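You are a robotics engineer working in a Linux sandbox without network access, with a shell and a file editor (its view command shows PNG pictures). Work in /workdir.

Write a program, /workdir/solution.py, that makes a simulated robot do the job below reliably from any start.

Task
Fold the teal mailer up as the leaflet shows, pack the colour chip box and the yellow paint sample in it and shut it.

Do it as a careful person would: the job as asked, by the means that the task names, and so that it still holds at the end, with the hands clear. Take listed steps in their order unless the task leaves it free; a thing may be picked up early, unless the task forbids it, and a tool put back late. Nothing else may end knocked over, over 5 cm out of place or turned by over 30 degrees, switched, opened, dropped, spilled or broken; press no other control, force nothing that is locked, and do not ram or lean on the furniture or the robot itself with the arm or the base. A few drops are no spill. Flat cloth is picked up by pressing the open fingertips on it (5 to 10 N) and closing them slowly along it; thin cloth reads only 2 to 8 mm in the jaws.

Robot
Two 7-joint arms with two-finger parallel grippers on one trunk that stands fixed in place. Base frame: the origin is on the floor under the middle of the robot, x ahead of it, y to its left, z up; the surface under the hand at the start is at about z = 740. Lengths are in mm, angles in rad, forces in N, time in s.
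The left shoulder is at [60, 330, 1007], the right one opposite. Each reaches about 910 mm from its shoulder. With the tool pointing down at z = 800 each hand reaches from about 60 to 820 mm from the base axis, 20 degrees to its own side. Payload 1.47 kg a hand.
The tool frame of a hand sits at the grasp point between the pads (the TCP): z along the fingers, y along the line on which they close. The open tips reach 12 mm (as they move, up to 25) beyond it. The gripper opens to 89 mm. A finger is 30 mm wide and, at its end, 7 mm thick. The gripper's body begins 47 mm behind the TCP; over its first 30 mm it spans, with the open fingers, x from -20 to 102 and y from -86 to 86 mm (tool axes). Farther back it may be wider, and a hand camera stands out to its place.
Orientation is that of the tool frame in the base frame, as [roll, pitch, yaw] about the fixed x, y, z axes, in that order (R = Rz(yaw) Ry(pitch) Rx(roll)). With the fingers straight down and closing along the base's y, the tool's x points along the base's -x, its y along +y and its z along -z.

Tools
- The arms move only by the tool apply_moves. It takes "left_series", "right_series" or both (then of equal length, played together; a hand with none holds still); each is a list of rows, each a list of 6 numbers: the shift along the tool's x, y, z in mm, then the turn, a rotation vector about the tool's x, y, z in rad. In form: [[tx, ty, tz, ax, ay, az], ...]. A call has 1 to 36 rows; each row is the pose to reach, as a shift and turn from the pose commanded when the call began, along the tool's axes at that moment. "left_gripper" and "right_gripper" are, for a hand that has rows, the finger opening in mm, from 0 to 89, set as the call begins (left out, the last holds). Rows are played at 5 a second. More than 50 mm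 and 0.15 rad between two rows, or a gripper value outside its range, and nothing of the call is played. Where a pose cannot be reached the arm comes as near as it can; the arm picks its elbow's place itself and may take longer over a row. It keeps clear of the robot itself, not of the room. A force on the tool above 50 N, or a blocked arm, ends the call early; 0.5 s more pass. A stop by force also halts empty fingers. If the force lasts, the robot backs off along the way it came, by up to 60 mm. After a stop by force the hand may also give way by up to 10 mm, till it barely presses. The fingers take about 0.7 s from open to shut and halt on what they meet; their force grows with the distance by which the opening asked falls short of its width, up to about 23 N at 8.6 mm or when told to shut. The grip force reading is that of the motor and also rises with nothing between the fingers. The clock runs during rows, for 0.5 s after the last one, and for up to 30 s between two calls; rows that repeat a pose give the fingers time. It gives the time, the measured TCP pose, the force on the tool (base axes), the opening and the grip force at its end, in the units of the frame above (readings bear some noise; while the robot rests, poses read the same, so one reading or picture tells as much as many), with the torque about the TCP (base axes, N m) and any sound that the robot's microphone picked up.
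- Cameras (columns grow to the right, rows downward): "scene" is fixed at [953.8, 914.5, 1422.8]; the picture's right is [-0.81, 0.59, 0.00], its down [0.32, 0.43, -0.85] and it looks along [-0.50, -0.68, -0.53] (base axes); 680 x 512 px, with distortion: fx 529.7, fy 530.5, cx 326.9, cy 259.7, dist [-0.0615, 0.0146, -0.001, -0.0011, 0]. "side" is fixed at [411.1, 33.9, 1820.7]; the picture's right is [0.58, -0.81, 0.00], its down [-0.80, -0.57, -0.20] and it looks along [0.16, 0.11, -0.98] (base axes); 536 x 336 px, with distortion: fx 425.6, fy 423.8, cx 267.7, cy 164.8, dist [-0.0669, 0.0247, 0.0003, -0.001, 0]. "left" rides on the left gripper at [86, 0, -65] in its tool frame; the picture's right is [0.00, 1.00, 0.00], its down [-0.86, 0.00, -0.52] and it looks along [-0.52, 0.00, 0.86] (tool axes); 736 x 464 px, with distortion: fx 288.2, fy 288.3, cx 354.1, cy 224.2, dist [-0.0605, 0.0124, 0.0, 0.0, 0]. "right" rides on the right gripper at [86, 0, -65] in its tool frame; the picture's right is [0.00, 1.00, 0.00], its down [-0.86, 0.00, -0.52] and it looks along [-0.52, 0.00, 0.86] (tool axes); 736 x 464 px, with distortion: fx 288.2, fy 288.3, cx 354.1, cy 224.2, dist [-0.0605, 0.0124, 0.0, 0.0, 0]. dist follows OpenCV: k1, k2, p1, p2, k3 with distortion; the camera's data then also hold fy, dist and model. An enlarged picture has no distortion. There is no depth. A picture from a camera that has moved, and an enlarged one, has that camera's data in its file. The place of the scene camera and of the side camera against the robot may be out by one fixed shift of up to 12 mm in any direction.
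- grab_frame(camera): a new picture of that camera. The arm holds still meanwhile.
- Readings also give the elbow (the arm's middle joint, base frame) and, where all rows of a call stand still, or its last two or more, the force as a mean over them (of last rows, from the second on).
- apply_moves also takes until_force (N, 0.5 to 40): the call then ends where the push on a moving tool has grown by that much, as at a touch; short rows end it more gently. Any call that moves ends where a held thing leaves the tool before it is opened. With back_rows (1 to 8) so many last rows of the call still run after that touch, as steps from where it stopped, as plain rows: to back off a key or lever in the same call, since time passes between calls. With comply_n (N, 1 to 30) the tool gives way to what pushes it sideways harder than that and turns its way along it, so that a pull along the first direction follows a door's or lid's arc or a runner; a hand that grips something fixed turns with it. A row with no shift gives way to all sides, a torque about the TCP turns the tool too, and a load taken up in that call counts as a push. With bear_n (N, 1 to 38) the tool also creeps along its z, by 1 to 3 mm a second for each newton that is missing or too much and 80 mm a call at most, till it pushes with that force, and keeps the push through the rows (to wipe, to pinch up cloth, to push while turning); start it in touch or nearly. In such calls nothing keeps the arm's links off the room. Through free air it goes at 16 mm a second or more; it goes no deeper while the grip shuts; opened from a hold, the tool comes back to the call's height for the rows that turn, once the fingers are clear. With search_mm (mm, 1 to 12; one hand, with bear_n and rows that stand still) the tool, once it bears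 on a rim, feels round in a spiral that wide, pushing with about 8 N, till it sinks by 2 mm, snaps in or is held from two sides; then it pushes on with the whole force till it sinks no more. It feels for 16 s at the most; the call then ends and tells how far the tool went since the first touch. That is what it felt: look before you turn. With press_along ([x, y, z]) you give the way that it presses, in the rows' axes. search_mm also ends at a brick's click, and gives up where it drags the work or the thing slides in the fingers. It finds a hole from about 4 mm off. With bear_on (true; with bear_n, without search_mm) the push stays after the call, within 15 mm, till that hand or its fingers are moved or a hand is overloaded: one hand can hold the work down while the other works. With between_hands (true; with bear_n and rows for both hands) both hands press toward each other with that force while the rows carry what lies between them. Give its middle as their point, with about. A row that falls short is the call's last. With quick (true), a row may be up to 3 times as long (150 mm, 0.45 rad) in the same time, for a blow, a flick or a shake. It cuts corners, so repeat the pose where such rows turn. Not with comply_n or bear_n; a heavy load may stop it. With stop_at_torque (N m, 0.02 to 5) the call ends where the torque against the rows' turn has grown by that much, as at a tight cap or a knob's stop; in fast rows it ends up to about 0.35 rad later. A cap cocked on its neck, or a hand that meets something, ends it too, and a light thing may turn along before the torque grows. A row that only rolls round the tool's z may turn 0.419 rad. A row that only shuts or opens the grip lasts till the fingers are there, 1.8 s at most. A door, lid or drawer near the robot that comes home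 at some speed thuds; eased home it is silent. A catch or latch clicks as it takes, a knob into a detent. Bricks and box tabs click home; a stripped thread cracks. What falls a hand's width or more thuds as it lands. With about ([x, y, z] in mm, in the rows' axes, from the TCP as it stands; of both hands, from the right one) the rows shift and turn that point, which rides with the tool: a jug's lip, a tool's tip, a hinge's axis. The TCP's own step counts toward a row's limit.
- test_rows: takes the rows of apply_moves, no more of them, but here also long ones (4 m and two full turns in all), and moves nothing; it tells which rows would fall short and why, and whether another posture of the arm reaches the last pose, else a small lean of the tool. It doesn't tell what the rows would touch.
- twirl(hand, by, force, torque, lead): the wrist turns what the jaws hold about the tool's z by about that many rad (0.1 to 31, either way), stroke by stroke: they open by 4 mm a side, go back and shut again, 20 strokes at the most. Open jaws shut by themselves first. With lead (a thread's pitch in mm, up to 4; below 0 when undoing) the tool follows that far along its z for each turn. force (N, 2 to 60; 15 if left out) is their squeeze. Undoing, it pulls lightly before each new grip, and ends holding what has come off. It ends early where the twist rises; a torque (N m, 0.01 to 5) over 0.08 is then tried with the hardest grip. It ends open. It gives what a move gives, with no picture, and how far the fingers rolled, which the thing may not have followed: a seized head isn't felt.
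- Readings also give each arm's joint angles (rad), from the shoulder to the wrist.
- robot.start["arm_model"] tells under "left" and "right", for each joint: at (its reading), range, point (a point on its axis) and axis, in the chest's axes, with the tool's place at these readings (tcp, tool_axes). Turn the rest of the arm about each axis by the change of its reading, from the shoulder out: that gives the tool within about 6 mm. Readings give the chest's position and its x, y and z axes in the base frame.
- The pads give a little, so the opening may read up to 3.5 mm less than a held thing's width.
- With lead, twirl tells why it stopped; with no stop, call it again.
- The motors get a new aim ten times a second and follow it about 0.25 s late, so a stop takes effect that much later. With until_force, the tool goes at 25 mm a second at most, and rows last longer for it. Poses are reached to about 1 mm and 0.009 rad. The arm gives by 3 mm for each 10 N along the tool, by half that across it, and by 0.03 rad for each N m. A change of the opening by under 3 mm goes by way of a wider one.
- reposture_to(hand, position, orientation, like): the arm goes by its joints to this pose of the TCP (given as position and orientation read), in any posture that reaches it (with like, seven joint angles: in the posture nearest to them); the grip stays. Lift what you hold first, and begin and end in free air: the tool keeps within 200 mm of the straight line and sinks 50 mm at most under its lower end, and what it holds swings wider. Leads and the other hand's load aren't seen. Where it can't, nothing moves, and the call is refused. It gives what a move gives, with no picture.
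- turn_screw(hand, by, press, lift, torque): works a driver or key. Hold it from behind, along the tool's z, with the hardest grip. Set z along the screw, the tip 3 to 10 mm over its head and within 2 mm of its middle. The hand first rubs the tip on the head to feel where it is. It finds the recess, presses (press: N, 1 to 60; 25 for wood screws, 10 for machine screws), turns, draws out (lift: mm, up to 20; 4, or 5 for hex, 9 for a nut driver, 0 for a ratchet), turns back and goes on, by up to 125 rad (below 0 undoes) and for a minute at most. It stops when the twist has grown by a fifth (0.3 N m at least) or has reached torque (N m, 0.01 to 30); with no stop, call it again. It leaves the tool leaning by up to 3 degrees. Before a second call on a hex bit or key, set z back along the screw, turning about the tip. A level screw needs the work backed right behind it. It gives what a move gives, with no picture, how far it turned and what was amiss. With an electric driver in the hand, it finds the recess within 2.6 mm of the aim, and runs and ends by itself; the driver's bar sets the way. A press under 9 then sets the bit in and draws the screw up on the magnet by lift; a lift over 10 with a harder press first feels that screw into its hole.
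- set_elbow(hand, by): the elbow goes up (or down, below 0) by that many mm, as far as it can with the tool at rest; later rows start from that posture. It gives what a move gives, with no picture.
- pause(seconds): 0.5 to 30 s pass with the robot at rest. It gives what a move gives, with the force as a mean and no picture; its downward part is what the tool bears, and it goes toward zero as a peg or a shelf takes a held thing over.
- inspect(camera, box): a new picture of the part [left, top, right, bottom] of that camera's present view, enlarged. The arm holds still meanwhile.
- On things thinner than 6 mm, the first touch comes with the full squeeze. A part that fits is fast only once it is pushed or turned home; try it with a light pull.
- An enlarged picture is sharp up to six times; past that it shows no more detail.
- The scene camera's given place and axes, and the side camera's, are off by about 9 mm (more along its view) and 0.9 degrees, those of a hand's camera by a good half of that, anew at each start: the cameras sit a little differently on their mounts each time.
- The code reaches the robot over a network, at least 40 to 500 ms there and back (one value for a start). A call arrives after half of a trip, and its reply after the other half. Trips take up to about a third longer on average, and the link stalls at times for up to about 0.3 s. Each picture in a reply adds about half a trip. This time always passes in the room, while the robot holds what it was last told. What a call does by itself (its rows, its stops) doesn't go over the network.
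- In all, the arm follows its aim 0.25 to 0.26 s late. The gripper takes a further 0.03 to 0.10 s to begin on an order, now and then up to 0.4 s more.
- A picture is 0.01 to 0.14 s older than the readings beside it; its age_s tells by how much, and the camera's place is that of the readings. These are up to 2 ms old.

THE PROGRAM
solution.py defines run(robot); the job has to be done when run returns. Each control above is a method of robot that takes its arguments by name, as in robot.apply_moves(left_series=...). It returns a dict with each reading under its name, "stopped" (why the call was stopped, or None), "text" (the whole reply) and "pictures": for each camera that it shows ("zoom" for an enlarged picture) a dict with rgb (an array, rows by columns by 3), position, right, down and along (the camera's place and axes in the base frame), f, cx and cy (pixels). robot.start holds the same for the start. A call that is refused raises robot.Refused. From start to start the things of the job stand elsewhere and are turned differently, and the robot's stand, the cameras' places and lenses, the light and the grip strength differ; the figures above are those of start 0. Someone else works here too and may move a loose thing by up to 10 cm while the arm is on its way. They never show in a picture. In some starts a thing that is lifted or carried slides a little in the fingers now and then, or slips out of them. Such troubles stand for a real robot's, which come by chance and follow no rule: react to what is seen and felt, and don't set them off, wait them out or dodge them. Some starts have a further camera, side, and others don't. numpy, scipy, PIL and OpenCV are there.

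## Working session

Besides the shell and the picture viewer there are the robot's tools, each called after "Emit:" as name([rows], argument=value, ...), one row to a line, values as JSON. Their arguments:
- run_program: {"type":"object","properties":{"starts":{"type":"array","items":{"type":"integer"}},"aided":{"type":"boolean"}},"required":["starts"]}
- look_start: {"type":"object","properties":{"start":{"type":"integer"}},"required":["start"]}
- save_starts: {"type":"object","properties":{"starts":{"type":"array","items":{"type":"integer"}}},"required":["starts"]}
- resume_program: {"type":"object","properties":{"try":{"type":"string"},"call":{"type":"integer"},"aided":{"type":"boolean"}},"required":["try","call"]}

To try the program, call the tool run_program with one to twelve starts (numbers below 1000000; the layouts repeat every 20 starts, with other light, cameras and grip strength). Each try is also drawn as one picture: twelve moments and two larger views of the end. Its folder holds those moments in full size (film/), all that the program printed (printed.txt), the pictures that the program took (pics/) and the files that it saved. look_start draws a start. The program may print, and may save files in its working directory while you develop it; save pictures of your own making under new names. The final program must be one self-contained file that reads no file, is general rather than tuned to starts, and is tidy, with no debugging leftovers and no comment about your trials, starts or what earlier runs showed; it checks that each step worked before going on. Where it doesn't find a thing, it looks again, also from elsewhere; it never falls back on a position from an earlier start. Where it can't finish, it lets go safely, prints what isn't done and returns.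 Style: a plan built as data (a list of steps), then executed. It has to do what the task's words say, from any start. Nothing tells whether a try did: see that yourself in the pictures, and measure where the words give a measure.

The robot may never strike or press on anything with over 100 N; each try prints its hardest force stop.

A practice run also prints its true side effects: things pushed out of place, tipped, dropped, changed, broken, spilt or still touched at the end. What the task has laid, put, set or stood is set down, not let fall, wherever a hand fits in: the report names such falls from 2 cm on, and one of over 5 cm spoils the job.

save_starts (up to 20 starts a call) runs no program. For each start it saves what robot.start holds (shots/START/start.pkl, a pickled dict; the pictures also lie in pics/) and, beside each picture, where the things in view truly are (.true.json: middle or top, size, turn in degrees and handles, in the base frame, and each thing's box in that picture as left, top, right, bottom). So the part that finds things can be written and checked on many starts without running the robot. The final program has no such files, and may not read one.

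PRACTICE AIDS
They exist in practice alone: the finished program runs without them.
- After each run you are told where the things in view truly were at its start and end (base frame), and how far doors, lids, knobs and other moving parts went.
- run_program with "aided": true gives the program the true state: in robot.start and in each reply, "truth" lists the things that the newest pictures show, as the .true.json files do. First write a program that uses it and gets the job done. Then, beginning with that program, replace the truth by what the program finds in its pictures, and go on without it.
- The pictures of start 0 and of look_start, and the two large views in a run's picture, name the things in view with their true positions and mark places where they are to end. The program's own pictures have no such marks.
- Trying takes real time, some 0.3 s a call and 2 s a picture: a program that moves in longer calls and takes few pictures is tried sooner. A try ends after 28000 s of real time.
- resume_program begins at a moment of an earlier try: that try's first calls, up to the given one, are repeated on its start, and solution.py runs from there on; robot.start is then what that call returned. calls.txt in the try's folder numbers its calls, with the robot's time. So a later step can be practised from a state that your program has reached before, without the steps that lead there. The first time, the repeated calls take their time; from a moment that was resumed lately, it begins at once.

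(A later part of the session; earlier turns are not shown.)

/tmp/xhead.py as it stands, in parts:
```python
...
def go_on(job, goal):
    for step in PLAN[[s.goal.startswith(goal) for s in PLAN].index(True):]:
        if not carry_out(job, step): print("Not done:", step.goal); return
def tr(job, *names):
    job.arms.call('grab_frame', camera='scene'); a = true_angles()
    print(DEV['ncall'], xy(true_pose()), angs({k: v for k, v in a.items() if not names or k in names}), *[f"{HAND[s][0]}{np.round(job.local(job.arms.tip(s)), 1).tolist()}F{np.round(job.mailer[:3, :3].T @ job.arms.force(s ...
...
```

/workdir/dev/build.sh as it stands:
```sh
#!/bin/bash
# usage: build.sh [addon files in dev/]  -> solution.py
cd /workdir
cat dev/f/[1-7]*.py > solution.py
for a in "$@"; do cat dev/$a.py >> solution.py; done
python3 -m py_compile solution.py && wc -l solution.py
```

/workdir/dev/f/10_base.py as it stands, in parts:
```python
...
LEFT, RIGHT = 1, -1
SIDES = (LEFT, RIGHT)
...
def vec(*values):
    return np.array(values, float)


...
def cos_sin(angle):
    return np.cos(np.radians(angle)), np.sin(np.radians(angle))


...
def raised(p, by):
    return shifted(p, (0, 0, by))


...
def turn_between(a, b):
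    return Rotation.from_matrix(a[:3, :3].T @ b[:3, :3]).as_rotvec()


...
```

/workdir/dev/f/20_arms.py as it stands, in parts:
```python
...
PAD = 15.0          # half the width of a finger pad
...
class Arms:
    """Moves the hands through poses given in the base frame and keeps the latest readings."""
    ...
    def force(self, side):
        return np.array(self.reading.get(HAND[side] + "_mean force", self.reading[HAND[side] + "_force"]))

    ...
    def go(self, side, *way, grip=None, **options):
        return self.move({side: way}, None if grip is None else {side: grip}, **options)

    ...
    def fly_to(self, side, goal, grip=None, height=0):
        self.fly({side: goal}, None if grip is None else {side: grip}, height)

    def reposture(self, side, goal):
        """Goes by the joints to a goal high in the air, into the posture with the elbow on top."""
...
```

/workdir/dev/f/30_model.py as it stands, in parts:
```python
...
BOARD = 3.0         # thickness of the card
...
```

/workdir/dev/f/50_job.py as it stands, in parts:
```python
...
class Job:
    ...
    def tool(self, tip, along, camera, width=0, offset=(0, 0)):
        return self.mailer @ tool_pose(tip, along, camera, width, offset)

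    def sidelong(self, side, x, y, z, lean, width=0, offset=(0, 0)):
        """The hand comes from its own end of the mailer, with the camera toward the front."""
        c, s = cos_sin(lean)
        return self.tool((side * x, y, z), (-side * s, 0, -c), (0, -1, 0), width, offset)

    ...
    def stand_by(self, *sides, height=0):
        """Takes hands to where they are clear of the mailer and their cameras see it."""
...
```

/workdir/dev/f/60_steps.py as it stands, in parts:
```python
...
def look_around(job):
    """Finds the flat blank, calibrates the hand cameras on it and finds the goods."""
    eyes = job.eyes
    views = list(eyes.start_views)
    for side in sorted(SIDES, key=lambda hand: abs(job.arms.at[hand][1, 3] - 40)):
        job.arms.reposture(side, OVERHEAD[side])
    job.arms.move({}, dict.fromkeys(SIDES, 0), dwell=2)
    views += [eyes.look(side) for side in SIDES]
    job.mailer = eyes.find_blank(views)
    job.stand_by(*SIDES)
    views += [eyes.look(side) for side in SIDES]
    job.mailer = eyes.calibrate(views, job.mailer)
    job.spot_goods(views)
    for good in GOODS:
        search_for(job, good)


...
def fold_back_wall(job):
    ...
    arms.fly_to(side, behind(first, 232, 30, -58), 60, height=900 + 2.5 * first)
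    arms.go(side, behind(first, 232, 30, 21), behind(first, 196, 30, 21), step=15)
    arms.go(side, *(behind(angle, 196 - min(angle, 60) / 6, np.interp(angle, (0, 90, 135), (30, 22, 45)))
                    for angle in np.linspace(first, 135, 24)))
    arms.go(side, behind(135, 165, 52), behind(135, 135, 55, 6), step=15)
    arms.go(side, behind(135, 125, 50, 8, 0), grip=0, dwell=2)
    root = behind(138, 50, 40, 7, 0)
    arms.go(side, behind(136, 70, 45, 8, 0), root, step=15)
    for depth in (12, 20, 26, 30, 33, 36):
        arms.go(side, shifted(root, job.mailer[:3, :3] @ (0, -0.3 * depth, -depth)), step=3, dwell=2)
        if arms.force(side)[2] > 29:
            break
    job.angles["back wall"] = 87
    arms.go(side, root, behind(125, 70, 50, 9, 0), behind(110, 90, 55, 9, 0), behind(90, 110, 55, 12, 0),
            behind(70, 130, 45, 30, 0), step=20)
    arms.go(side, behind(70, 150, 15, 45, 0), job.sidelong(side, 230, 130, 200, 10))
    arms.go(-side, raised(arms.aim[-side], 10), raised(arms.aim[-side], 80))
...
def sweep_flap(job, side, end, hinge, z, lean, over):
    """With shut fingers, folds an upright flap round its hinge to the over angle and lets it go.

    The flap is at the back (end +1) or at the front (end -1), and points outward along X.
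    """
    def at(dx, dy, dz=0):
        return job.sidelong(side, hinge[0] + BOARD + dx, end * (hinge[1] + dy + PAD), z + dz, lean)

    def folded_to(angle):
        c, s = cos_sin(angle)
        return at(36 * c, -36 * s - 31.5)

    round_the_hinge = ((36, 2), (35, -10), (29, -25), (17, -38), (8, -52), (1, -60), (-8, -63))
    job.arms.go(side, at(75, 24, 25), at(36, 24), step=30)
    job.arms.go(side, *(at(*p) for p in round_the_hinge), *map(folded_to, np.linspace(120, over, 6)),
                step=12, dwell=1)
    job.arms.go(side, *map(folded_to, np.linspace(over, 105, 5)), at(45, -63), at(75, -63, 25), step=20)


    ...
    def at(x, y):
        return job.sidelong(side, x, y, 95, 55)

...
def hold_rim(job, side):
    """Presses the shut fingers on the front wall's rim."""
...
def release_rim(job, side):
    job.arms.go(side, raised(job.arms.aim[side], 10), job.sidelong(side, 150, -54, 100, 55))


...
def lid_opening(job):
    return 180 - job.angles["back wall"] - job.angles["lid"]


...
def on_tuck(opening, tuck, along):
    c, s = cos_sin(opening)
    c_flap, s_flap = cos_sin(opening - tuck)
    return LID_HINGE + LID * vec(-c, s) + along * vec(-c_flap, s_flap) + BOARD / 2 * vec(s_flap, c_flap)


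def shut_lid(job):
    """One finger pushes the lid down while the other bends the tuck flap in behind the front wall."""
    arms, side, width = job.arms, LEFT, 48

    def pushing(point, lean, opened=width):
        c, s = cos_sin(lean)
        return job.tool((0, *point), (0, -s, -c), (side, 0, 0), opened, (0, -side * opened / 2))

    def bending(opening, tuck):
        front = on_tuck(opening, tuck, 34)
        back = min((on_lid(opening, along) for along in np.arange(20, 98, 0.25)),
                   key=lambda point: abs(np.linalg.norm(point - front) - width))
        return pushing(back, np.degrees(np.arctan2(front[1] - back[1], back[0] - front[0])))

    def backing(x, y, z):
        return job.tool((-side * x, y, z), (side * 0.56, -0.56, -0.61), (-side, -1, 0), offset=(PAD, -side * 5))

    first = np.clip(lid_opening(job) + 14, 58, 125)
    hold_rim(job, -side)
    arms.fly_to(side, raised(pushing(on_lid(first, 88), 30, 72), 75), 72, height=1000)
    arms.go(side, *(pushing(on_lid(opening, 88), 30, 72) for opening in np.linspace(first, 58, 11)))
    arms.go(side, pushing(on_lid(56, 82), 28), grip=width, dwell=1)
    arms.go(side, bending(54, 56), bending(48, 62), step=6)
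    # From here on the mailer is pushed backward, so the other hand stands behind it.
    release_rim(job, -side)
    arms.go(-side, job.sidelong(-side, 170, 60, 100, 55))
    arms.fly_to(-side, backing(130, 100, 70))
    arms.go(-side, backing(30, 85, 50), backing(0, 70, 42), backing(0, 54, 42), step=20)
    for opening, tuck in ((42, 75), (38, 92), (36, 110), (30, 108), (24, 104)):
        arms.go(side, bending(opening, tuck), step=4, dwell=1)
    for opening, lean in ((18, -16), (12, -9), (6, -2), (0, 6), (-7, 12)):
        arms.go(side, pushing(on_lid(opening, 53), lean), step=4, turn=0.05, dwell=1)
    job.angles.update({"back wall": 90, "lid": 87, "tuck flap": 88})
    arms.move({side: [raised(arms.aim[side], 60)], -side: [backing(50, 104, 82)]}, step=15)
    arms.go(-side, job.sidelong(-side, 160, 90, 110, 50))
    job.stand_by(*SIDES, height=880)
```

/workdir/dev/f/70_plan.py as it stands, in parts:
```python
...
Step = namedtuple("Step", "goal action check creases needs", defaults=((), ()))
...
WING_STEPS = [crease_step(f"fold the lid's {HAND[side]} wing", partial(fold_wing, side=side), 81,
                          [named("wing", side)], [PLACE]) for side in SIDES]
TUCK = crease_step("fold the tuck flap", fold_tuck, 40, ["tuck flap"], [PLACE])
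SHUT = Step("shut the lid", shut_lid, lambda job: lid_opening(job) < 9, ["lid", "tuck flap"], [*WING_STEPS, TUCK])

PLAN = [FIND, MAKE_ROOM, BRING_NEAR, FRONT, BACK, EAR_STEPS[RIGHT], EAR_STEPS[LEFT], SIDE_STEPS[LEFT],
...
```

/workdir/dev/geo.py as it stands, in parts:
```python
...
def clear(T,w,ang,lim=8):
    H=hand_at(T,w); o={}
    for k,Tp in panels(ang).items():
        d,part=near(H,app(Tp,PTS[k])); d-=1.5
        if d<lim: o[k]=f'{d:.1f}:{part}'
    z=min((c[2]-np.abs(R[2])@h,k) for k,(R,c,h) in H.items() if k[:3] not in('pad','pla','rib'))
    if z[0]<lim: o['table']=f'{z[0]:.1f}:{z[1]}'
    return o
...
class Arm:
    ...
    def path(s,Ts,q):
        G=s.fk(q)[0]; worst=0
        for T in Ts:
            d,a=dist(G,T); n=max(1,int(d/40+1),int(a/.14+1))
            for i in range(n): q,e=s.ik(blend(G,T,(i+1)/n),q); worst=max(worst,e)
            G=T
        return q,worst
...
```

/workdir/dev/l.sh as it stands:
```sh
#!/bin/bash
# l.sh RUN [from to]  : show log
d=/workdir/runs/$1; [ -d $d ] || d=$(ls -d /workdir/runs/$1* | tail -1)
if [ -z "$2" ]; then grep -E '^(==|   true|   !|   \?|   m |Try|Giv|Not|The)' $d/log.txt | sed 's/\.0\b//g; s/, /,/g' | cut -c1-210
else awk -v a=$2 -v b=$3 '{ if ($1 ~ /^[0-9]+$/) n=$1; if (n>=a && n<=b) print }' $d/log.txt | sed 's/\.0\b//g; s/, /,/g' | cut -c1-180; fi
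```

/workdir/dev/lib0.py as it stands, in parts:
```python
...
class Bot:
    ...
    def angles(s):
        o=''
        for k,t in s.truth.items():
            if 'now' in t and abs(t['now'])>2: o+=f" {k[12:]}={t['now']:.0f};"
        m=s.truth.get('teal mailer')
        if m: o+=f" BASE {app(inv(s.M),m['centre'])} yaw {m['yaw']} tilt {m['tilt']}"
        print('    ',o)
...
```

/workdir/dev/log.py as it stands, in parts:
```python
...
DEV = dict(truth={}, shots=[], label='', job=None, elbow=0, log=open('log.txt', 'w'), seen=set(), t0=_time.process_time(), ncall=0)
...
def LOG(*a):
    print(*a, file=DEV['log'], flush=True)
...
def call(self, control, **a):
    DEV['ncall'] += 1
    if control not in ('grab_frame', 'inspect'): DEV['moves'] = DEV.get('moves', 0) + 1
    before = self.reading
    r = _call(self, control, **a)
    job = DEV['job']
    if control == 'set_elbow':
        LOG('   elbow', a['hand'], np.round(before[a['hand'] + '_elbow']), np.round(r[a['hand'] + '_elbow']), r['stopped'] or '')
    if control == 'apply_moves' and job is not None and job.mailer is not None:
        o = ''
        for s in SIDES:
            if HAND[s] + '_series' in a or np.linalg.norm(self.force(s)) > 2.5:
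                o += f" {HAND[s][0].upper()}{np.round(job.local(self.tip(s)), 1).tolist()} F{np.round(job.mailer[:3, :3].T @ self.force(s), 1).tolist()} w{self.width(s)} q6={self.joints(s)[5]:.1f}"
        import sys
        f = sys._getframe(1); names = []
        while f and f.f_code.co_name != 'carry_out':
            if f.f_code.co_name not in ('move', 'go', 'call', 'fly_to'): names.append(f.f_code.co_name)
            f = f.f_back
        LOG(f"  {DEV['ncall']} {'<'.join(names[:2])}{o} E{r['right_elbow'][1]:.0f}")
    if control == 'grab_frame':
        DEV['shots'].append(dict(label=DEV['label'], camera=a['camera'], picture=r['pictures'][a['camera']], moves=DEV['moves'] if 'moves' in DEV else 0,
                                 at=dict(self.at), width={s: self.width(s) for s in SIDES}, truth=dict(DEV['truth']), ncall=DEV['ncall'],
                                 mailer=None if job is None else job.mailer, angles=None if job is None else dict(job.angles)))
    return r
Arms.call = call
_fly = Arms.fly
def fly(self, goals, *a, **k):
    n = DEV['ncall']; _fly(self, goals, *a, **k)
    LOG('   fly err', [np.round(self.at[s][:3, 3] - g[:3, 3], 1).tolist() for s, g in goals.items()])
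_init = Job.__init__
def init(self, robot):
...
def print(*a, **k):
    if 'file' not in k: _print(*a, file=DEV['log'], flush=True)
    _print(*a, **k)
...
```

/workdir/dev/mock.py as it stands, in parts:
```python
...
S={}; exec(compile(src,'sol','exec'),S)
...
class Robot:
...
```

```bash
cd /workdir && for r in 056_start11 056_start10 056_start13 051_start0 051_start3 051_start1 051_start2; do echo -n "$r: "; grep -E "^  [0-9]+ shut_lid L" runs/$r/log.txt | sed 's/\.0\b//g; s/, /,/g; s/^ *[0-9]* shut_lid //; s/ w[0-9].*//' | grep -v "^L\[.*,12[0-9][.0-9]*\] " | sed -n '1p;4,8p' | tr '\n' ' '; echo; done; cat runs/056_start7/calls.txt | sed -n '400,404p' | cut -c1-300
```

```text
056_start11: L[-1,-20.3,156.8] F[-0.6,1.4,1.1] L[-1.1,-21,100.4] F[0.3,-2.1,3.4] L[-1,-12.9,90.8] F[-0.1,-2.7,2.6] L[-1.1,-14.5,84.2] F[-0.3,-2.4,3.4] L[-2.2,-19.8,77.5] F[-0.6,-0.1,2.9] L[-2,-18.9,75.6] F[-0.2,-3.2,4.6] 
056_start10: L[-0.8,-21.5,154.4] F[-0.6,1,2.2] L[-0.9,-22,99.8] F[0.4,-2.5,2.6] L[-0.8,-13.8,91.3] F[-0.3,-3.3,3.1] L[-0.4,-16.3,83.4] F[-0.7,-0.6,1.6] L[-0.7,-20.8,76.1] F[0.2,-1.2,1.7] L[-1.3,-20.6,74.8] F[0.2,-2.9,4.4] 
056_start13: L[-0.1,-21,153.6] F[2.4,1.8,1.1] L[0.7,-21,98.3] F[0.4,-1.8,3] L[0.2,-12.8,89.8] F[0.4,-2.4,2.7] L[-0.3,-15.7,83] F[0.3,-1.2,2.2] L[0.6,-20.8,76.6] F[-0.4,-0.7,2.2] L[0.9,-19.5,74.1] F[-1,-4.2,4.6] 
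051_start0: L[0.6,-20.4,153.9] F[1.1,0.5,2.7] L[1.1,-20.7,98.8] F[-1.6,-1.8,1.9] L[0.9,-12.9,90.2] F[0.3,-2.2,3.1] L[1,-15.7,83.3] F[1.8,-2.6,2.4] L[-0.1,-20.1,76.8] F[-0.9,-1.2,1.6] L[0.3,-19.7,73.9] F[-0.4,-4.6,2.5] 
051_start3: L[0.8,-21.4,152.8] F[0.2,1.1,1.9] L[1.1,-20.4,99.5] F[-1,-1.9,2.7] L[1,-14.9,91.9] F[0.5,-2.3,3.4] L[1.3,-16.9,83.6] F[0.1,-1.4,1.8] L[1.4,-20.6,76.6] F[1.1,-0.9,2.7] L[0.4,-19.6,74.1] F[-0.1,-4.7,4.6] 
051_start1: L[-0.1,-19.1,153.6] F[1.4,1.9,2.9] L[-0.8,-20.2,99.1] F[0.7,-1.8,2.8] L[-0.6,-12,90.2] F[0.3,-2.6,3.3] L[-1.2,-15.5,83.5] F[-1,-2.6,1.8] L[-0.9,-20.2,76.8] F[1,-0.9,0.9] L[-0.5,-19.5,75] F[-0.6,-4.4,5.4] 
051_start2: L[0.7,-22.4,153.3] F[-0.5,0.9,2.4] L[0.9,-22.1,99.7] F[0.5,-1.9,1.5] L[0.5,-14.5,91.3] F[0.1,-2.7,2.6] L[0.3,-17.6,84.9] F[-0.3,-1.7,1.9] L[1.3,-22.4,77.3] F[1.1,-0.9,2.6] L[1,-21.2,75.6] F[-0.5,-3.5,4.7] 
400 680.8 s apply_moves
401 682.4 s apply_moves
402 683.5 s set_elbow
403 684.3 s apply_moves
404 687.3 s apply_moves
```

```bash
cd /workdir && dev/l.sh 056_start7 441 483 | grep -vE "shut_lid L.* R\[6|true|==| m share" | sed -E 's/ F\[[^]]*\]//g; s/ w[0-9.]*//g' | cut -c1-130; for s in 11 6 7 8 10 13; do echo -n "$s: "; grep -E "^==" runs/056_start$s/log.txt | grep -oE " E-[0-9]+" | tr -d '\n'; echo; done
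```

```text
  441 hold_rim<shut_lid R[-58,-53.9,71.8] q6=1.1 E-236
  442 touch<hold_rim R[-57.8,-53,66.2] q6=1.1 E-234
  443 hold_rim<shut_lid R[-57.8,-54.2,66.3] q6=1.1 E-233
   ? 444 hold_rim left share 0.73 moved(-0.6,1.8,-0.9) seen err(-1,2.1,0.1) believed err(-0.3,0.3,1.1) cpu 0.4
  445 fly<shut_lid L[121,-30.8,244.4] q6=1.1 R[-57.8,-54.3,66.3] q6=1.1 E-233
  446 fly<shut_lid L[36.6,-24,244] q6=0.6 R[-57.8,-54.2,66.3] q6=1.1 E-233
  447 fly<shut_lid L[1.5,-21.4,229.6] q6=0.6 R[-57.8,-54.2,66.3] q6=1.1 E-233
  448 fly<shut_lid L[0.3,-22.1,228.1] q6=0.6 R[-57.7,-54.2,66.3] q6=1.1 E-233
  449 shut_lid L[0.2,-21.3,153] q6=0.5 R[-57.7,-54.3,66.3] q6=1.1 E-233
  450 shut_lid L[0.3,-11.4,139.2] q6=0.5 R[-57.7,-54.3,66.3] q6=1.1 E-233
  451 shut_lid L[-1.6,-20.6,123.4] q6=0.8 R[-57.7,-54.4,66.3] q6=1.1 E-233
  452 release_rim<shut_lid R[-149.8,-50.9,100.6] q6=1.2 E-273
  453 shut_lid R[-172,63.4,100.6] q6=1.1 E-311
  454 fly<shut_lid R[-137.9,94.1,77.6] q6=0.5 E-322
  455 fly<shut_lid R[-121.8,112.3,67.9] q6=0.4 E-314
  456 shut_lid R[6.6,66.8,39.3] q6=0.4 E-172
  457 shut_lid L[-1,-24.1,108.7] q6=1.1 E-172
  462 shut_lid L[0.8,-22.9,72.2] q6=1.3 R[7,69.6,39.5] q6=0.4 E-175
  465 shut_lid L[-1.2,-22.3,65.4] q6=0.8 E-174
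  466 shut_lid L[-2.9,-20.5,61.7] q6=0.6 E-174
  467 shut_lid L[0.3,-20.7,118.1] q6=0.7 R[-41.9,116,79.2] q6=0.4 E-252
  468 shut_lid R[-159.9,91.6,111.8] q6=-0.9 E-566
  469 unwind<stand_by R[-159.1,89.1,266.9] q6=-1.1 E-537
  471 fly<stand_by L[78.9,-27.1,129.6] q6=0.8 R[-185.1,-49.8,151.2] q6=1.4 E-321
  472 fly<stand_by L[170.5,-33.2,143.7] q6=1.1 E-322
   elbow left [ 219.  469. 1221.] [ 216.  386. 1250.] 
  474 fly<stand_by L[191.6,-34.7,148.6] q6=1.3 E-322
  475 fly<stand_by R[-188,-52.3,150.3] q6=1.4 E-322
11:  E-374 E-376 E-383 E-329 E-331 E-327 E-318 E-350 E-312 E-311 E-326 E-313 E-316 E-313 E-322
6:  E-371 E-371 E-380 E-370 E-383 E-383 E-384 E-384
7:  E-392 E-369 E-338 E-318 E-320 E-320 E-316 E-314 E-336 E-300 E-297 E-311 E-312 E-312 E-304 E-317 E-566 E-400 E-414
8:  E-363 E-358 E-371 E-366 E-378 E-364 E-362 E-395 E-335 E-335 E-340 E-340 E-341 E-342 E-343
10:  E-360 E-360 E-317 E-316 E-315 E-309 E-305 E-328 E-296 E-296 E-299 E-316 E-314 E-310 E-434
13:  E-394 E-366 E-360 E-358 E-364 E-355 E-352 E-349 E-386 E-330 E-330 E-333 E-338 E-344 E-339 E-340
```

```bash
cd /workdir && python3 - <<'EOF'
p='dev/f/60_steps.py'
s=open(p).read()
def rep(old,new):
    global s
    assert s.count(old)==1,(s.count(old),old)
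    s=s.replace(old,new)
rep("for depth in (12, 20, 26, 30, 33, 36):","for depth in (12, 20, 26, 29):")
rep('''    job.arms.go(side, at(75, 24, 25), at(36, 24), step=30)
''','''    # Creasing the back wall leaves its ears bent backward.
    behind = 40 if end > 0 else 24
    job.arms.go(side, at(75, behind, 25), at(36, behind), step=30)
''')
rep('''def shut_lid(job):
''','''def reopen_lid(job):
    """Lifts a half shut lid by its tuck flap and bends it back until it stands up by itself."""
    arms, side = job.arms, LEFT

    def under_tuck(opening, x=50, clearance=0):
        c, s = cos_sin(opening - job.angles["tuck flap"])
        y, z = on_tuck(opening, job.angles["tuck flap"], 24) - (BOARD + 7 + clearance) * vec(s, c)
        return job.tool((side * x, y, z), (-side, 0, -0.3), (0, -c, s))

    first = lid_opening(job)
    hold_rim(job, -side)
    arms.fly_to(side, under_tuck(first, 125, 10), 0)
    arms.go(side, under_tuck(first, 50, 10), *map(under_tuck, np.linspace(first, 125, 15)), step=15, dwell=1)
    arms.go(side, *map(under_tuck, np.linspace(125, 82, 6)), under_tuck(82, 50, 12), under_tuck(82, 125, 12), step=20)
    job.angles.update({"back wall": 87, "lid": 5})
    release_rim(job, -side)
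    job.stand_by(*SIDES)


def shut_lid(job):
''')
rep('''(side * 0.56, -0.56, -0.61), (-side, -1, 0), offset=(PAD, -side * 5))''','''(side * 0.74, -0.35, -0.57), (-side * 0.47, -1, 0), 0, (PAD, -side * 5))''')
rep('''    arms.go(-side, job.sidelong(-side, 170, 60, 100, 55))
    arms.fly_to(-side, backing(130, 100, 70))
    arms.go(-side, backing(30, 85, 50), backing(0, 70, 42), backing(0, 54, 42), step=20)
    for opening, tuck in ((42, 75), (38, 92), (36, 110), (30, 108), (24, 104)):
        arms.go(side, bending(opening, tuck), step=4, dwell=1)
''','''    arms.go(-side, job.sidelong(-side, 170, 60, 100, 55), backing(120, 90, 70))
    arms.go(-side, backing(30, 80, 50), backing(0, 70, 42), backing(0, 54, 42), step=20)
    arms.go(side, bending(42, 75), bending(38, 92), step=4, dwell=1)
    for tuck in (116, 123):
        arms.go(side, bending(36, 105), bending(36, tuck), step=4, dwell=1)
        arms.go(side, bending(30, tuck - 2), bending(24, 107), step=3, dwell=2)
        if arms.force(side)[2] < 6.5:
            break
''')
rep('''    arms.move({side: [raised(arms.aim[side], 60)], -side: [backing(50, 104, 82)]}, step=15)
    arms.go(-side, job.sidelong(-side, 160, 90, 110, 50))
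''','''    arms.move({side: [raised(arms.aim[side], 60)], -side: [backing(50, 90, 75)]}, step=15)
    arms.go(-side, job.sidelong(-side, 170, 60, 110, 55))
''')
open(p,'w').write(s)
p='dev/f/70_plan.py'
s=open(p).read()
rep('''SHUT = Step("shut the lid", shut_lid, lambda job: lid_opening(job) < 9, ["lid", "tuck flap"], [*WING_STEPS, TUCK])
''','''REOPEN = Step("stand the lid up again", reopen_lid, lambda job: not 25 < lid_opening(job) < 65, ["lid", "tuck flap"])
SHUT = Step("shut the lid", shut_lid, lambda job: lid_opening(job) < 9, ["lid", "tuck flap"],
            [REOPEN, *WING_STEPS, TUCK])
''')
open(p,'w').write(s)
p='dev/log.py'
s=open(p).read()
rep('''_fly = Arms.fly
def fly(self, goals, *a, **k):
    n = DEV['ncall']; _fly(self, goals, *a, **k)
    LOG('   fly err', [np.round(self.at[s][:3, 3] - g[:3, 3], 1).tolist() for s, g in goals.items()])
''','''_move = Arms.move
DEV['drift'] = open('drift.txt', 'w')
def move(self, ways, grips=None, **k):
    before = dict(self.at)
    r = _move(self, ways, grips, **k)
    for s in ways:
        print(DEV['ncall'], s, int(r), *np.round(np.r_[self.at[s][:3, 3] - self.aim[s][:3, 3], 1000 * self.aim[s][:3, :3] @ turn_between(self.aim[s], self.at[s]), self.force(s), self.at[s][:3, 3] - before[s][:3, 3]], 1), file=DEV['drift'], flush=True)
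    return r
Arms.move = move
''')
rep('''np.round(r[a['hand'] + '_elbow']), r['stopped'] or '')''','''np.round(r[a['hand'] + '_elbow']), r['stopped'] or '', np.round(np.subtract(r[a['hand'] + '_position'], before[a['hand'] + '_position']), 1), r['text'][:90].replace('\\n', ' '))''')
open(p,'w').write(s)
EOF
cat dev/mock.py | head -120; cat dev/x.sh
```

```text
import sys, pickle, json, glob, numpy as np, os
sys.path.insert(0,'/workdir/dev'); os.chdir('/tmp')
import geo
from scipy.spatial.transform import Rotation as Ro
src=''.join(open(f).read() for f in sorted(glob.glob('/workdir/dev/f/[1-7]*.py')))
S={}; exec(compile(src,'sol','exec'),S)
NAME={1:'left',-1:'right'}
def caller():
    f=sys._getframe(2); n=[]
    while f and f.f_code.co_name!='carry_out':
        if f.f_code.co_name not in('move','go','call','fly_to'): n.append(f.f_code.co_name+':%d'%f.f_lineno)
        f=f.f_back
    return n
class Robot:
    class Refused(Exception): pass
    def __init__(s,k,until):
        s.st=pickle.load(open(f'/workdir/shots/{k}/start.pkl','rb')); s.T={}; s.q={}; s.w={}; s.arm={}; s.t=0; s.rep={}; s.n=0
        for h in NAME.values():
            s.T[h]=geo.pose(Ro.from_euler('xyz',s.st[h+'_orientation']).as_matrix(),s.st[h+'_position']); s.q[h]=np.array(s.st[h+'_joint angles']); s.w[h]=89; s.arm[h]=geo.Arm(h)
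        s.start=dict(s.reply(),pictures={})
    def reply(s,stopped=None):
        r=dict(stopped=stopped,text='',time_s=s.t)
        for h in NAME.values():
            r[h+'_position']=s.T[h][:3,3].tolist(); r[h+'_orientation']=Ro.from_matrix(s.T[h][:3,:3]).as_euler('xyz').tolist(); r[h+'_force']=[0,0,0]
            r[h+'_gripper_width']=s.w[h]; r[h+'_joint angles']=s.q[h].tolist(); r[h+'_elbow']=s.arm[h].fk(s.q[h])[1][3].tolist()
        return r
    def warn(s,kind,val,info):
        k=(kind,'<'.join(s.who[:2]))
        if k not in s.rep or val<s.rep[k][0]: s.rep[k]=(round(val,1),info)
    def reposture_to(s,hand,position,orientation,like):
        s.who=caller(); s.T[hand]=geo.pose(Ro.from_euler('xyz',orientation).as_matrix(),position); s.q[hand],e=s.arm[hand].ik(s.T[hand],like,80)
        if e>3e-3: s.warn('repost',-e*300,'')
        return s.reply()
    def set_elbow(s,hand,by):
        T=s.T[hand]; q=s.q[hand].copy(); A=s.arm[hand]
        for i in range(60):
            G,P,X=A.fk(q); J=np.vstack([np.cross(X,G[:3,3]-P).T/300,X.T]); n=np.linalg.svd(J)[2][-1]
            g=np.array([np.cross(X[k],P[3]-P[k])[2] if k<3 else 0 for k in range(7)])@n
            if abs(g)<3: break
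            q,e=A.ik(T,q+n*np.sign(g)*min(.08,abs(g)/300))
        s.q[hand]=q; return s.reply()
    def old(s,hand,by):
        T=s.T[hand]; q=s.q[hand].copy()
        for i in range(25):
            q2=q.copy(); q2[2]*=0.85; q2,e=s.arm[hand].ik(T,q2)
            if e<1e-3 and s.arm[hand].fk(q2)[1][3][2]>=s.arm[hand].fk(q)[1][3][2]-.01: q=q2
        s.q[hand]=q; return s.reply()
    def apply_moves(s,**a):
        s.who=caller(); s.n+=1; T0=dict(s.T); N=None
        for h in NAME.values():
            if h+'_gripper' in a: assert 0<=a[h+'_gripper']<=89 and h+'_series' in a; s.w[h]=a[h+'_gripper']
            if h+'_series' in a: assert N in(None,len(a[h+'_series'])); N=len(a[h+'_series'])
        assert 1<=N<=36; s.t+=N/5+.8
        for i in range(N):
            for h in NAME.values():
                if h+'_series' not in a: continue
                r=np.array(a[h+'_series'][i]); T=T0[h]@geo.pose(Ro.from_rotvec(r[3:]).as_matrix(),r[:3]); d,an=geo.dist(s.T[h],T); assert d<=50 and an<=.15,(d,an,s.who)
                s.T[h]=T; s.q[h],e=s.arm[h].ik(T,s.q[h],12)
                if e>3e-3: s.warn('reach '+h,-e*300,np.round(s.q[h],1).tolist())
                P=s.arm[h].fk(s.q[h])[1]
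                if s.q[h][5]<0.45 and os.environ.get('Q6'): s.warn('q6 '+h,s.q[h][5],np.round(s.q[h],2).tolist())
                if h=='right' and min(P[3][1],P[5][1])<-410: s.warn('wall',min(P[3][1],P[5][1]),'elbow' if P[3][1]<P[5][1] else 'wrist')
            if i%3==0 or i==N-1:
                if np.linalg.norm(s.T['left'][:3,3]-s.T['right'][:3,3])<300:
                    d=geo.hand_hand(*[geo.hand_at(s.T[h],s.w[h]) for h in NAME.values()])
                    if d[0]<7: s.warn('hands',d[0],d[1:])
                job=S['JOB']
                if CHECK and job.mailer is not None and any(w.startswith(('fly','stand')) for w in s.who):
                    ang={k.replace('left','@').replace('right','left').replace('@','right').replace('wing','lid wing'):v for k,v in job.angles.items()}
                    for h in NAME.values():
                        if h+'_series' in a and s.T[h][2,3]<1080:
                            for k,v in geo.clear(geo.inv(job.mailer)@s.T[h],s.w[h],ang,6).items(): s.warn('clear '+h+' '+k,float(v.split(':')[0]),v)
        if os.environ.get('Q'): print(s.who[:2],[(h[0],np.round(s.q[h],1).tolist(),np.round(s.arm[h].fk(s.q[h])[1][3]).tolist()) for h in NAME.values() if h+'_series' in a])
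        return s.reply('touch' if 'until_force' in a else None)
def trial(k,until):
    T={}
    for f in glob.glob(f'/workdir/shots/{k}/pics/*.true.json'):
        for t in json.load(open(f))['things']: T[t['name']]=t
    P=lambda n:S['lying'](*T[n]['centre'][:2],T[n]['yaw'])
    class Eyes:
        def __init__(s,*a): s.start_views=[]; s.calibrated=False
        def look(s,side): pass
        def fixed_views(s): return []
        def find_blank(s,v): return P('teal mailer')
        def calibrate(s,v,m): s.calibrated=True; return m
        def track_mailer(s,v,m,a): return m,1
        def find_good(s,g,v,near=None): return None if S['JOB'].goods[g] is not None and v and False else (S['JOB'].goods[g] if S['JOB'].goods[g] is not None else (P(g.name) if not S['JOB'].is_rolled(1) else S['JOB'].mailer@S['lying'](g.set_x,4,90,z=3)))
        def measure_mailer(s,v,m,a,c): return m,a
    S['Eyes']=Eyes; S['require']=lambda *a:None
    r=Robot(k,until); job=S['JOB']=S['Job'](r); did=[]
    for st in S['PLAN']:
        if until and st.goal.startswith(until): break
        t=r.t; ok=S['carry_out'](job,st)
        if r.t>t: did.append(st.goal[:14]+('' if ok else ' FAILED'))
        if st.goal.startswith('find'): info=f"way {[g.name[:3] for g in S['goods_in_the_way'](job)]} push {S['push_needed'](job.mailer)} scoop {np.round(S['scoop_choice'](job.mailer)).tolist()}"
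        if st.goal.startswith('move'): info+=f" parked {[np.round(p[:2,3]).tolist() for p in job.goods.values()]}"
    print(k,f'{r.t:.0f}s {r.n} calls',info,[d for d in did if 'FAILED' in d])
    for kk,v in r.rep.items(): print('    ',kk,v)
if __name__=='__main__':
    until=sys.argv[1] if sys.argv[1]!='-' else None; CHECK=not until
    for k in sys.argv[2:]: trial(int(k),until)
#!/bin/bash
# x.sh STATE.pkl [addons] <<EOF  (body of def exp(job): ...)  -> solution.py for resume_program
cd /workdir; st=$1; shift
python3 - "$st" > /tmp/xhead.py <<'P'
import sys,pickle,base64
print("\nimport base64\nSTATE = pickle.loads(base64.b64decode(%r))" % base64.b64encode(open(sys.argv[1],'rb').read()))
print('''
def go_on(job, goal):
    for step in PLAN[[s.goal.startswith(goal) for s in PLAN].index(True):]:
        if not carry_out(job, step): print("Not done:", step.goal); return
def tr(job, *names):
    job.arms.call('grab_frame', camera='scene'); a = true_angles()
    print(DEV['ncall'], xy(true_pose()), angs({k: v for k, v in a.items() if not names or k in names}), *[f"{HAND[s][0]}{np.round(job.local(job.arms.tip(s)), 1).tolist()}F{np.round(job.mailer[:3, :3].T @ job.arms.force(s), 1).tolist()}w{job.arms.width(s)}" for s in SIDES])
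def _run(robot):
    robot.start.setdefault('pictures', {})
    job = Job(robot); job.mailer = STATE['mailer']; job.angles = STATE['angles']; job.goods = {g: STATE['goods'][g.name] for g in GOODS}
    job.eyes.corrections.update(STATE.get('eyes') or {}); job.eyes.calibrated = True
    job.eyes.start_views = [type('V', (), dict(camera=c))() for c in job.eyes.corrections]
    exp(job)
def exp(job):
    arms = job.arms''')
P
cat /tmp/xhead.py > dev/xx.py; sed 's/^/    /' >> dev/xx.py
dev/build.sh "$@" xx
```

```bash
cd /workdir && cat > dev/mock2.py <<'EOF'
import sys; sys.path.insert(0,'/workdir/dev')
import mock, numpy as np, geo
from mock import S
mock.CHECK=True
class Eyes:
    def __init__(s,*a): s.start_views=[]; s.calibrated=True
    def look(s,side): pass
    def track_mailer(s,v,m,a): return m,1
S['Eyes']=Eyes; S['require']=lambda *a:None
r=mock.Robot(7,None); job=S['JOB']=S['Job'](r); job.mailer=S['lying'](525,38,88)
for s in (1,-1): job.arms.reposture(s,S['OVERHEAD'][s])
job.stand_by(1,-1); r.rep.clear()
for n in job.angles:
    if n!='floor': job.angles[n]=90
exec(sys.stdin.read())
for kk,v in r.rep.items(): print('    ',kk,v)
EOF
Q6=1 Q=1 python3 dev/mock2.py <<'EOF' | cut -c1-200 | tail -62
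job.angles.update({'lid':50,'tuck flap':50,'back wall':91})
S['reopen_lid'](job)
S['shut_lid'](job)
EOF
```

```text
['fly:296', 'stand_by:755'] [('l', [-0.1, 0.2, 0.1, 1.8, 0.5, 1.2, 0.6], [180.0, 333.0, 1280.0]), ('r', [0.1, 0.3, 0.1, 1.8, 0.5, 1.2, 0.8], [184.0, -316.0, 1277.0])]
['fly:296', 'stand_by:755'] [('l', [-0.3, 0.4, 0.2, 1.7, 0.6, 1.4, -0.4], [230.0, 366.0, 1249.0]), ('r', [-0.1, 0.4, 0.2, 1.8, 0.7, 1.3, -0.3], [229.0, -343.0, 1251.0])]
['fly:296', 'stand_by:755'] [('l', [-0.3, 0.5, 0.2, 1.7, 0.6, 1.4, -0.5], [236.0, 371.0, 1244.0]), ('r', [-0.2, 0.5, 0.2, 1.8, 0.7, 1.3, -0.4], [235.0, -347.0, 1247.0])]
['hold_rim:1376', 'reopen_lid:1428'] [('r', [-0.1, 0.6, 0.4, 1.9, 1.2, 0.8, -0.7], [261.0, -322.0, 1227.0])]
['touch:326', 'hold_rim:1377'] [('r', [-0.1, 0.6, 0.4, 1.9, 1.2, 0.8, -0.7], [269.0, -322.0, 1218.0])]
['hold_rim:1378', 'reopen_lid:1428'] [('r', [-0.1, 0.6, 0.4, 1.9, 1.2, 0.8, -0.7], [271.0, -322.0, 1216.0])]
['fly:296', 'reopen_lid:1429'] [('l', [-0.4, 0.7, 0.3, 1.9, 1.1, 1.3, -0.7], [270.0, 400.0, 1206.0])]
['reopen_lid:1430', '<module>:2'] [('l', [-0.4, 0.1, 0.4, 2.5, 1.3, 1.3, -2.3], [150.0, 348.0, 1290.0])]
['reopen_lid:1431', '<module>:2'] [('l', [-0.5, 0.4, 0.3, 2.1, 1.1, 1.4, -1.4], [213.0, 391.0, 1255.0])]
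['release_rim:1383', 'reopen_lid:1433'] [('r', [-0.2, 0.5, 0.3, 2.0, 1.1, 1.0, -0.7], [233.0, -349.0, 1248.0])]
['fly:296', 'stand_by:755'] [('l', [-0.3, 0.5, 0.2, 1.7, 0.6, 1.4, -0.5], [235.0, 374.0, 1244.0]), ('r', [-0.2, 0.5, 0.2, 1.8, 0.7, 1.3, -0.4], [235.0, -348.0, 1247.0])]
['fly:296', 'stand_by:755'] [('l', [-0.3, 0.5, 0.2, 1.7, 0.6, 1.4, -0.5], [235.0, 374.0, 1244.0])]
['hold_rim:1376', 'shut_lid:1455'] [('r', [-0.1, 0.6, 0.4, 1.9, 1.2, 0.8, -0.7], [261.0, -323.0, 1226.0])]
['touch:326', 'hold_rim:1377'] [('r', [-0.1, 0.6, 0.4, 1.9, 1.2, 0.8, -0.7], [270.0, -323.0, 1218.0])]
['hold_rim:1378', 'shut_lid:1455'] [('r', [-0.1, 0.6, 0.4, 1.9, 1.2, 0.8, -0.7], [272.0, -323.0, 1216.0])]
['fly:296', 'shut_lid:1456'] [('l', [-0.1, -0.0, 0.3, 2.0, 0.5, 1.1, 0.4], [109.0, 322.0, 1301.0])]
['fly:296', 'shut_lid:1456'] [('l', [-0.1, -0.2, 0.6, 2.3, 0.1, 0.6, 1.7], [39.0, 299.0, 1302.0])]
['fly:296', 'shut_lid:1456'] [('l', [-0.2, -0.3, 0.9, 2.3, -0.2, 0.6, 2.4], [27.0, 279.0, 1298.0])]
['shut_lid:1457', '<module>:3'] [('l', [-0.4, 0.3, 1.0, 2.2, -1.0, 0.6, 2.9], [179.0, 331.0, 1280.0])]
['shut_lid:1458', '<module>:3'] [('l', [-0.4, 0.3, 1.1, 2.2, -1.0, 0.6, 2.9], [177.0, 331.0, 1281.0])]
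['shut_lid:1459', '<module>:3'] [('l', [-0.4, 0.6, 1.1, 1.9, -0.7, 1.0, 2.6], [246.0, 349.0, 1239.0])]
['release_rim:1383', 'shut_lid:1461'] [('r', [-0.2, 0.5, 0.3, 2.0, 1.1, 1.0, -0.7], [233.0, -350.0, 1248.0])]
['shut_lid:1462', '<module>:3'] [('r', [-0.1, 0.0, 0.5, 2.7, 2.2, 0.7, -1.2], [114.0, -309.0, 1299.0])]
['shut_lid:1463', '<module>:3'] [('r', [0.1, 0.4, 0.5, 2.3, 2.5, 0.5, -1.5], [214.0, -286.0, 1258.0])]
['shut_lid:1464', '<module>:3'] [('l', [-0.2, 0.8, 1.0, 1.5, -0.6, 1.3, 2.4], [299.0, 335.0, 1185.0])]
['shut_lid:1466', '<module>:3'] [('l', [-0.3, 0.8, 1.0, 1.7, -0.6, 1.2, 2.5], [289.0, 343.0, 1197.0])]
['shut_lid:1467', '<module>:3'] [('l', [-0.1, 1.0, 0.9, 1.2, -0.5, 1.5, 2.3], [327.0, 309.0, 1137.0])]
['shut_lid:1471', '<module>:3'] [('l', [-0.1, 0.9, 1.0, 1.4, -0.6, 1.4, 2.4], [317.0, 324.0, 1157.0])]
['shut_lid:1471', '<module>:3'] [('l', [-0.2, 0.9, 1.0, 1.6, -0.6, 1.2, 2.4], [304.0, 336.0, 1178.0])]
['shut_lid:1471', '<module>:3'] [('l', [-0.2, 0.8, 1.0, 1.7, -0.7, 1.1, 2.5], [290.0, 343.0, 1196.0])]
['shut_lid:1471', '<module>:3'] [('l', [-0.3, 0.7, 1.0, 1.9, -0.8, 0.9, 2.6], [273.0, 345.0, 1214.0])]
['shut_lid:1471', '<module>:3'] [('l', [-0.3, 0.6, 0.9, 2.0, -0.9, 0.8, 2.7], [261.0, 342.0, 1226.0])]
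['shut_lid:1473', '<module>:3'] [('l', [-0.4, 0.5, 1.1, 1.9, -0.8, 0.9, 2.6], [236.0, 347.0, 1247.0]), ('r', [-0.0, 0.1, 0.6, 2.6, 2.4, 0.5, -1.3], [139.0, -300.0, 1292.0])]
['shut_lid:1474', '<module>:3'] [('r', [-0.3, 0.1, 0.4, 2.4, 1.2, 1.0, -0.8], [146.0, -339.0, 1292.0])]
['fly:296', 'stand_by:755'] [('l', [-0.9, 0.8, 1.4, 2.0, -0.6, 0.9, 1.6], [234.0, 470.0, 1203.0]), ('r', [-0.3, 0.5, 0.3, 1.8, 0.7, 1.3, -0.4], [235.0, -361.0, 1246.0])]
['fly:296', 'stand_by:755'] [('l', [-0.4, 0.4, 0.4, 1.8, 0.6, 1.3, -0.2], [220.0, 374.0, 1254.0])]
['fly:296', 'stand_by:755'] [('l', [-0.4, 0.5, 0.4, 1.7, 0.6, 1.4, -0.4], [233.0, 392.0, 1242.0])]
     ('q6 left', 'shut_lid:1457<<module>:3') (np.float64(0.4), [-0.48, -0.08, 1.15, 2.38, -0.58, 0.43, 2.7])
```

```bash
cd /workdir && for cfg in "0.83, -0.39, -0.4" "0.68, -0.62, -0.39" "0.86, -0.4, -0.32"; do cp dev/f/60_steps.py /tmp/60.bak; sed -i "s/side \* 0.74, -0.35, -0.57/side * $cfg/" dev/f/60_steps.py; echo $cfg; Q=1 python3 dev/mock2.py <<'EOF' | grep -E "shut_lid:14(6[1-3]|7[34])|^   " | cut -c1-200
job.angles.update({'lid':-10,'tuck flap':52,'back wall':87})
S['shut_lid'](job)
EOF
cp /tmp/60.bak dev/f/60_steps.py; done
```

```text
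0.83, -0.39, -0.4
['release_rim:1383', 'shut_lid:1461'] [('r', [-0.2, 0.5, 0.3, 2.0, 1.1, 1.0, -0.7], [233.0, -349.0, 1248.0])]
['shut_lid:1462', '<module>:2'] [('r', [-0.2, 0.1, 0.4, 2.8, 2.2, 0.9, -1.4], [148.0, -322.0, 1291.0])]
['shut_lid:1463', '<module>:2'] [('r', [0.0, 0.5, 0.5, 2.4, 2.5, 0.8, -1.6], [231.0, -296.0, 1248.0])]
['shut_lid:1473', '<module>:2'] [('l', [0.2, 0.3, 0.4, 2.0, -0.3, 0.7, 2.3], [188.0, 281.0, 1271.0]), ('r', [-0.1, 0.2, 0.6, 2.6, 2.4, 0.8, -1.4], [163.0, -308.0, 1285.0])]
['shut_lid:1474', '<module>:2'] [('r', [-0.3, 0.1, 0.4, 2.4, 1.2, 1.0, -0.8], [146.0, -338.0, 1292.0])]
0.68, -0.62, -0.39
['release_rim:1383', 'shut_lid:1461'] [('r', [-0.2, 0.5, 0.3, 2.0, 1.1, 1.0, -0.7], [233.0, -349.0, 1248.0])]
['shut_lid:1462', '<module>:2'] [('r', [-0.1, 0.1, 0.5, 2.8, 2.8, 0.9, -1.6], [132.0, -308.0, 1295.0])]
['shut_lid:1463', '<module>:2'] [('r', [0.8, 0.4, -0.1, 2.5, 3.0, 0.9, -1.6], [176.0, -221.0, 1259.0])]
['shut_lid:1473', '<module>:2'] [('l', [0.2, 0.3, 0.4, 2.0, -0.3, 0.7, 2.3], [188.0, 281.0, 1271.0]), ('r', [1.2, 0.2, -0.5, 2.7, 3.0, 0.9, -1.6], [117.0, -252.0, 1288.0])]
['shut_lid:1474', '<module>:2'] [('r', [0.8, 0.2, -0.8, 2.4, 1.3, 1.1, -0.9], [146.0, -295.0, 1290.0])]
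     ('reach right', 'shut_lid:1463<<module>:2') (np.float64(-52.7), [-0.2, 0.5, 0.9, 2.5, 3.0, 0.9, -2.0])
     ('reach right', 'shut_lid:1473<<module>:2') (np.float64(-7.1), [1.0, 0.4, -0.2, 2.5, 3.0, 0.9, -1.6])
0.86, -0.4, -0.32
['release_rim:1383', 'shut_lid:1461'] [('r', [-0.2, 0.5, 0.3, 2.0, 1.1, 1.0, -0.7], [233.0, -349.0, 1248.0])]
['shut_lid:1462', '<module>:2'] [('r', [-0.2, 0.2, 0.4, 2.8, 2.2, 1.1, -1.5], [170.0, -332.0, 1284.0])]
['shut_lid:1463', '<module>:2'] [('r', [0.0, 0.5, 0.5, 2.4, 2.5, 0.9, -1.6], [244.0, -302.0, 1239.0])]
['shut_lid:1473', '<module>:2'] [('l', [0.2, 0.3, 0.4, 2.0, -0.3, 0.7, 2.3], [188.0, 281.0, 1271.0]), ('r', [-0.1, 0.3, 0.5, 2.7, 2.4, 1.0, -1.5], [181.0, -314.0, 1278.0])]
['shut_lid:1474', '<module>:2'] [('r', [-0.3, 0.1, 0.4, 2.4, 1.2, 1.0, -0.8], [146.0, -338.0, 1292.0])]
```

```bash
cd /workdir && sed -i "s/side \* 0.74, -0.35, -0.57/side * 0.83, -0.39, -0.4/" dev/f/60_steps.py && python3 dev/mock2.py <<'EOF'
job.angles.update({'lid':42,'tuck flap':62,'back wall':88})
ang={k.replace('left','@').replace('right','left').replace('@','right').replace('wing','lid wing'):v for k,v in job.angles.items()}
for p in ((120,90,70),(30,80,50),(0,70,42),(0,54,42)):
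    T=S['tool_pose']((-p[0],p[1],p[2]),(0.83,-0.39,-0.4),(-0.47,-1,0),0,(15,-5))
    print(p,geo.clear(T,0,ang,14))
EOF
dev/x.sh runs/056_start7/state_394.pkl log <<'EOF'
real_go = Arms.go
def go(self, side, *way, **k):
    r = real_go(self, side, *way, **k)
    if side == LEFT and k.get('step', 99) <= 4: tr(job, 'lid', 'tuck flap', 'front wall', 'back wall')
    return r
Arms.go = go
go_on(job, 'shut')
EOF
```

```text
(120, 90, 70) {}
(30, 80, 50) {}
(0, 70, 42) {}
(0, 54, 42) {'back wall': '0.2:plate-', 'lid': '9.5:rib-'}
1711 solution.py
```

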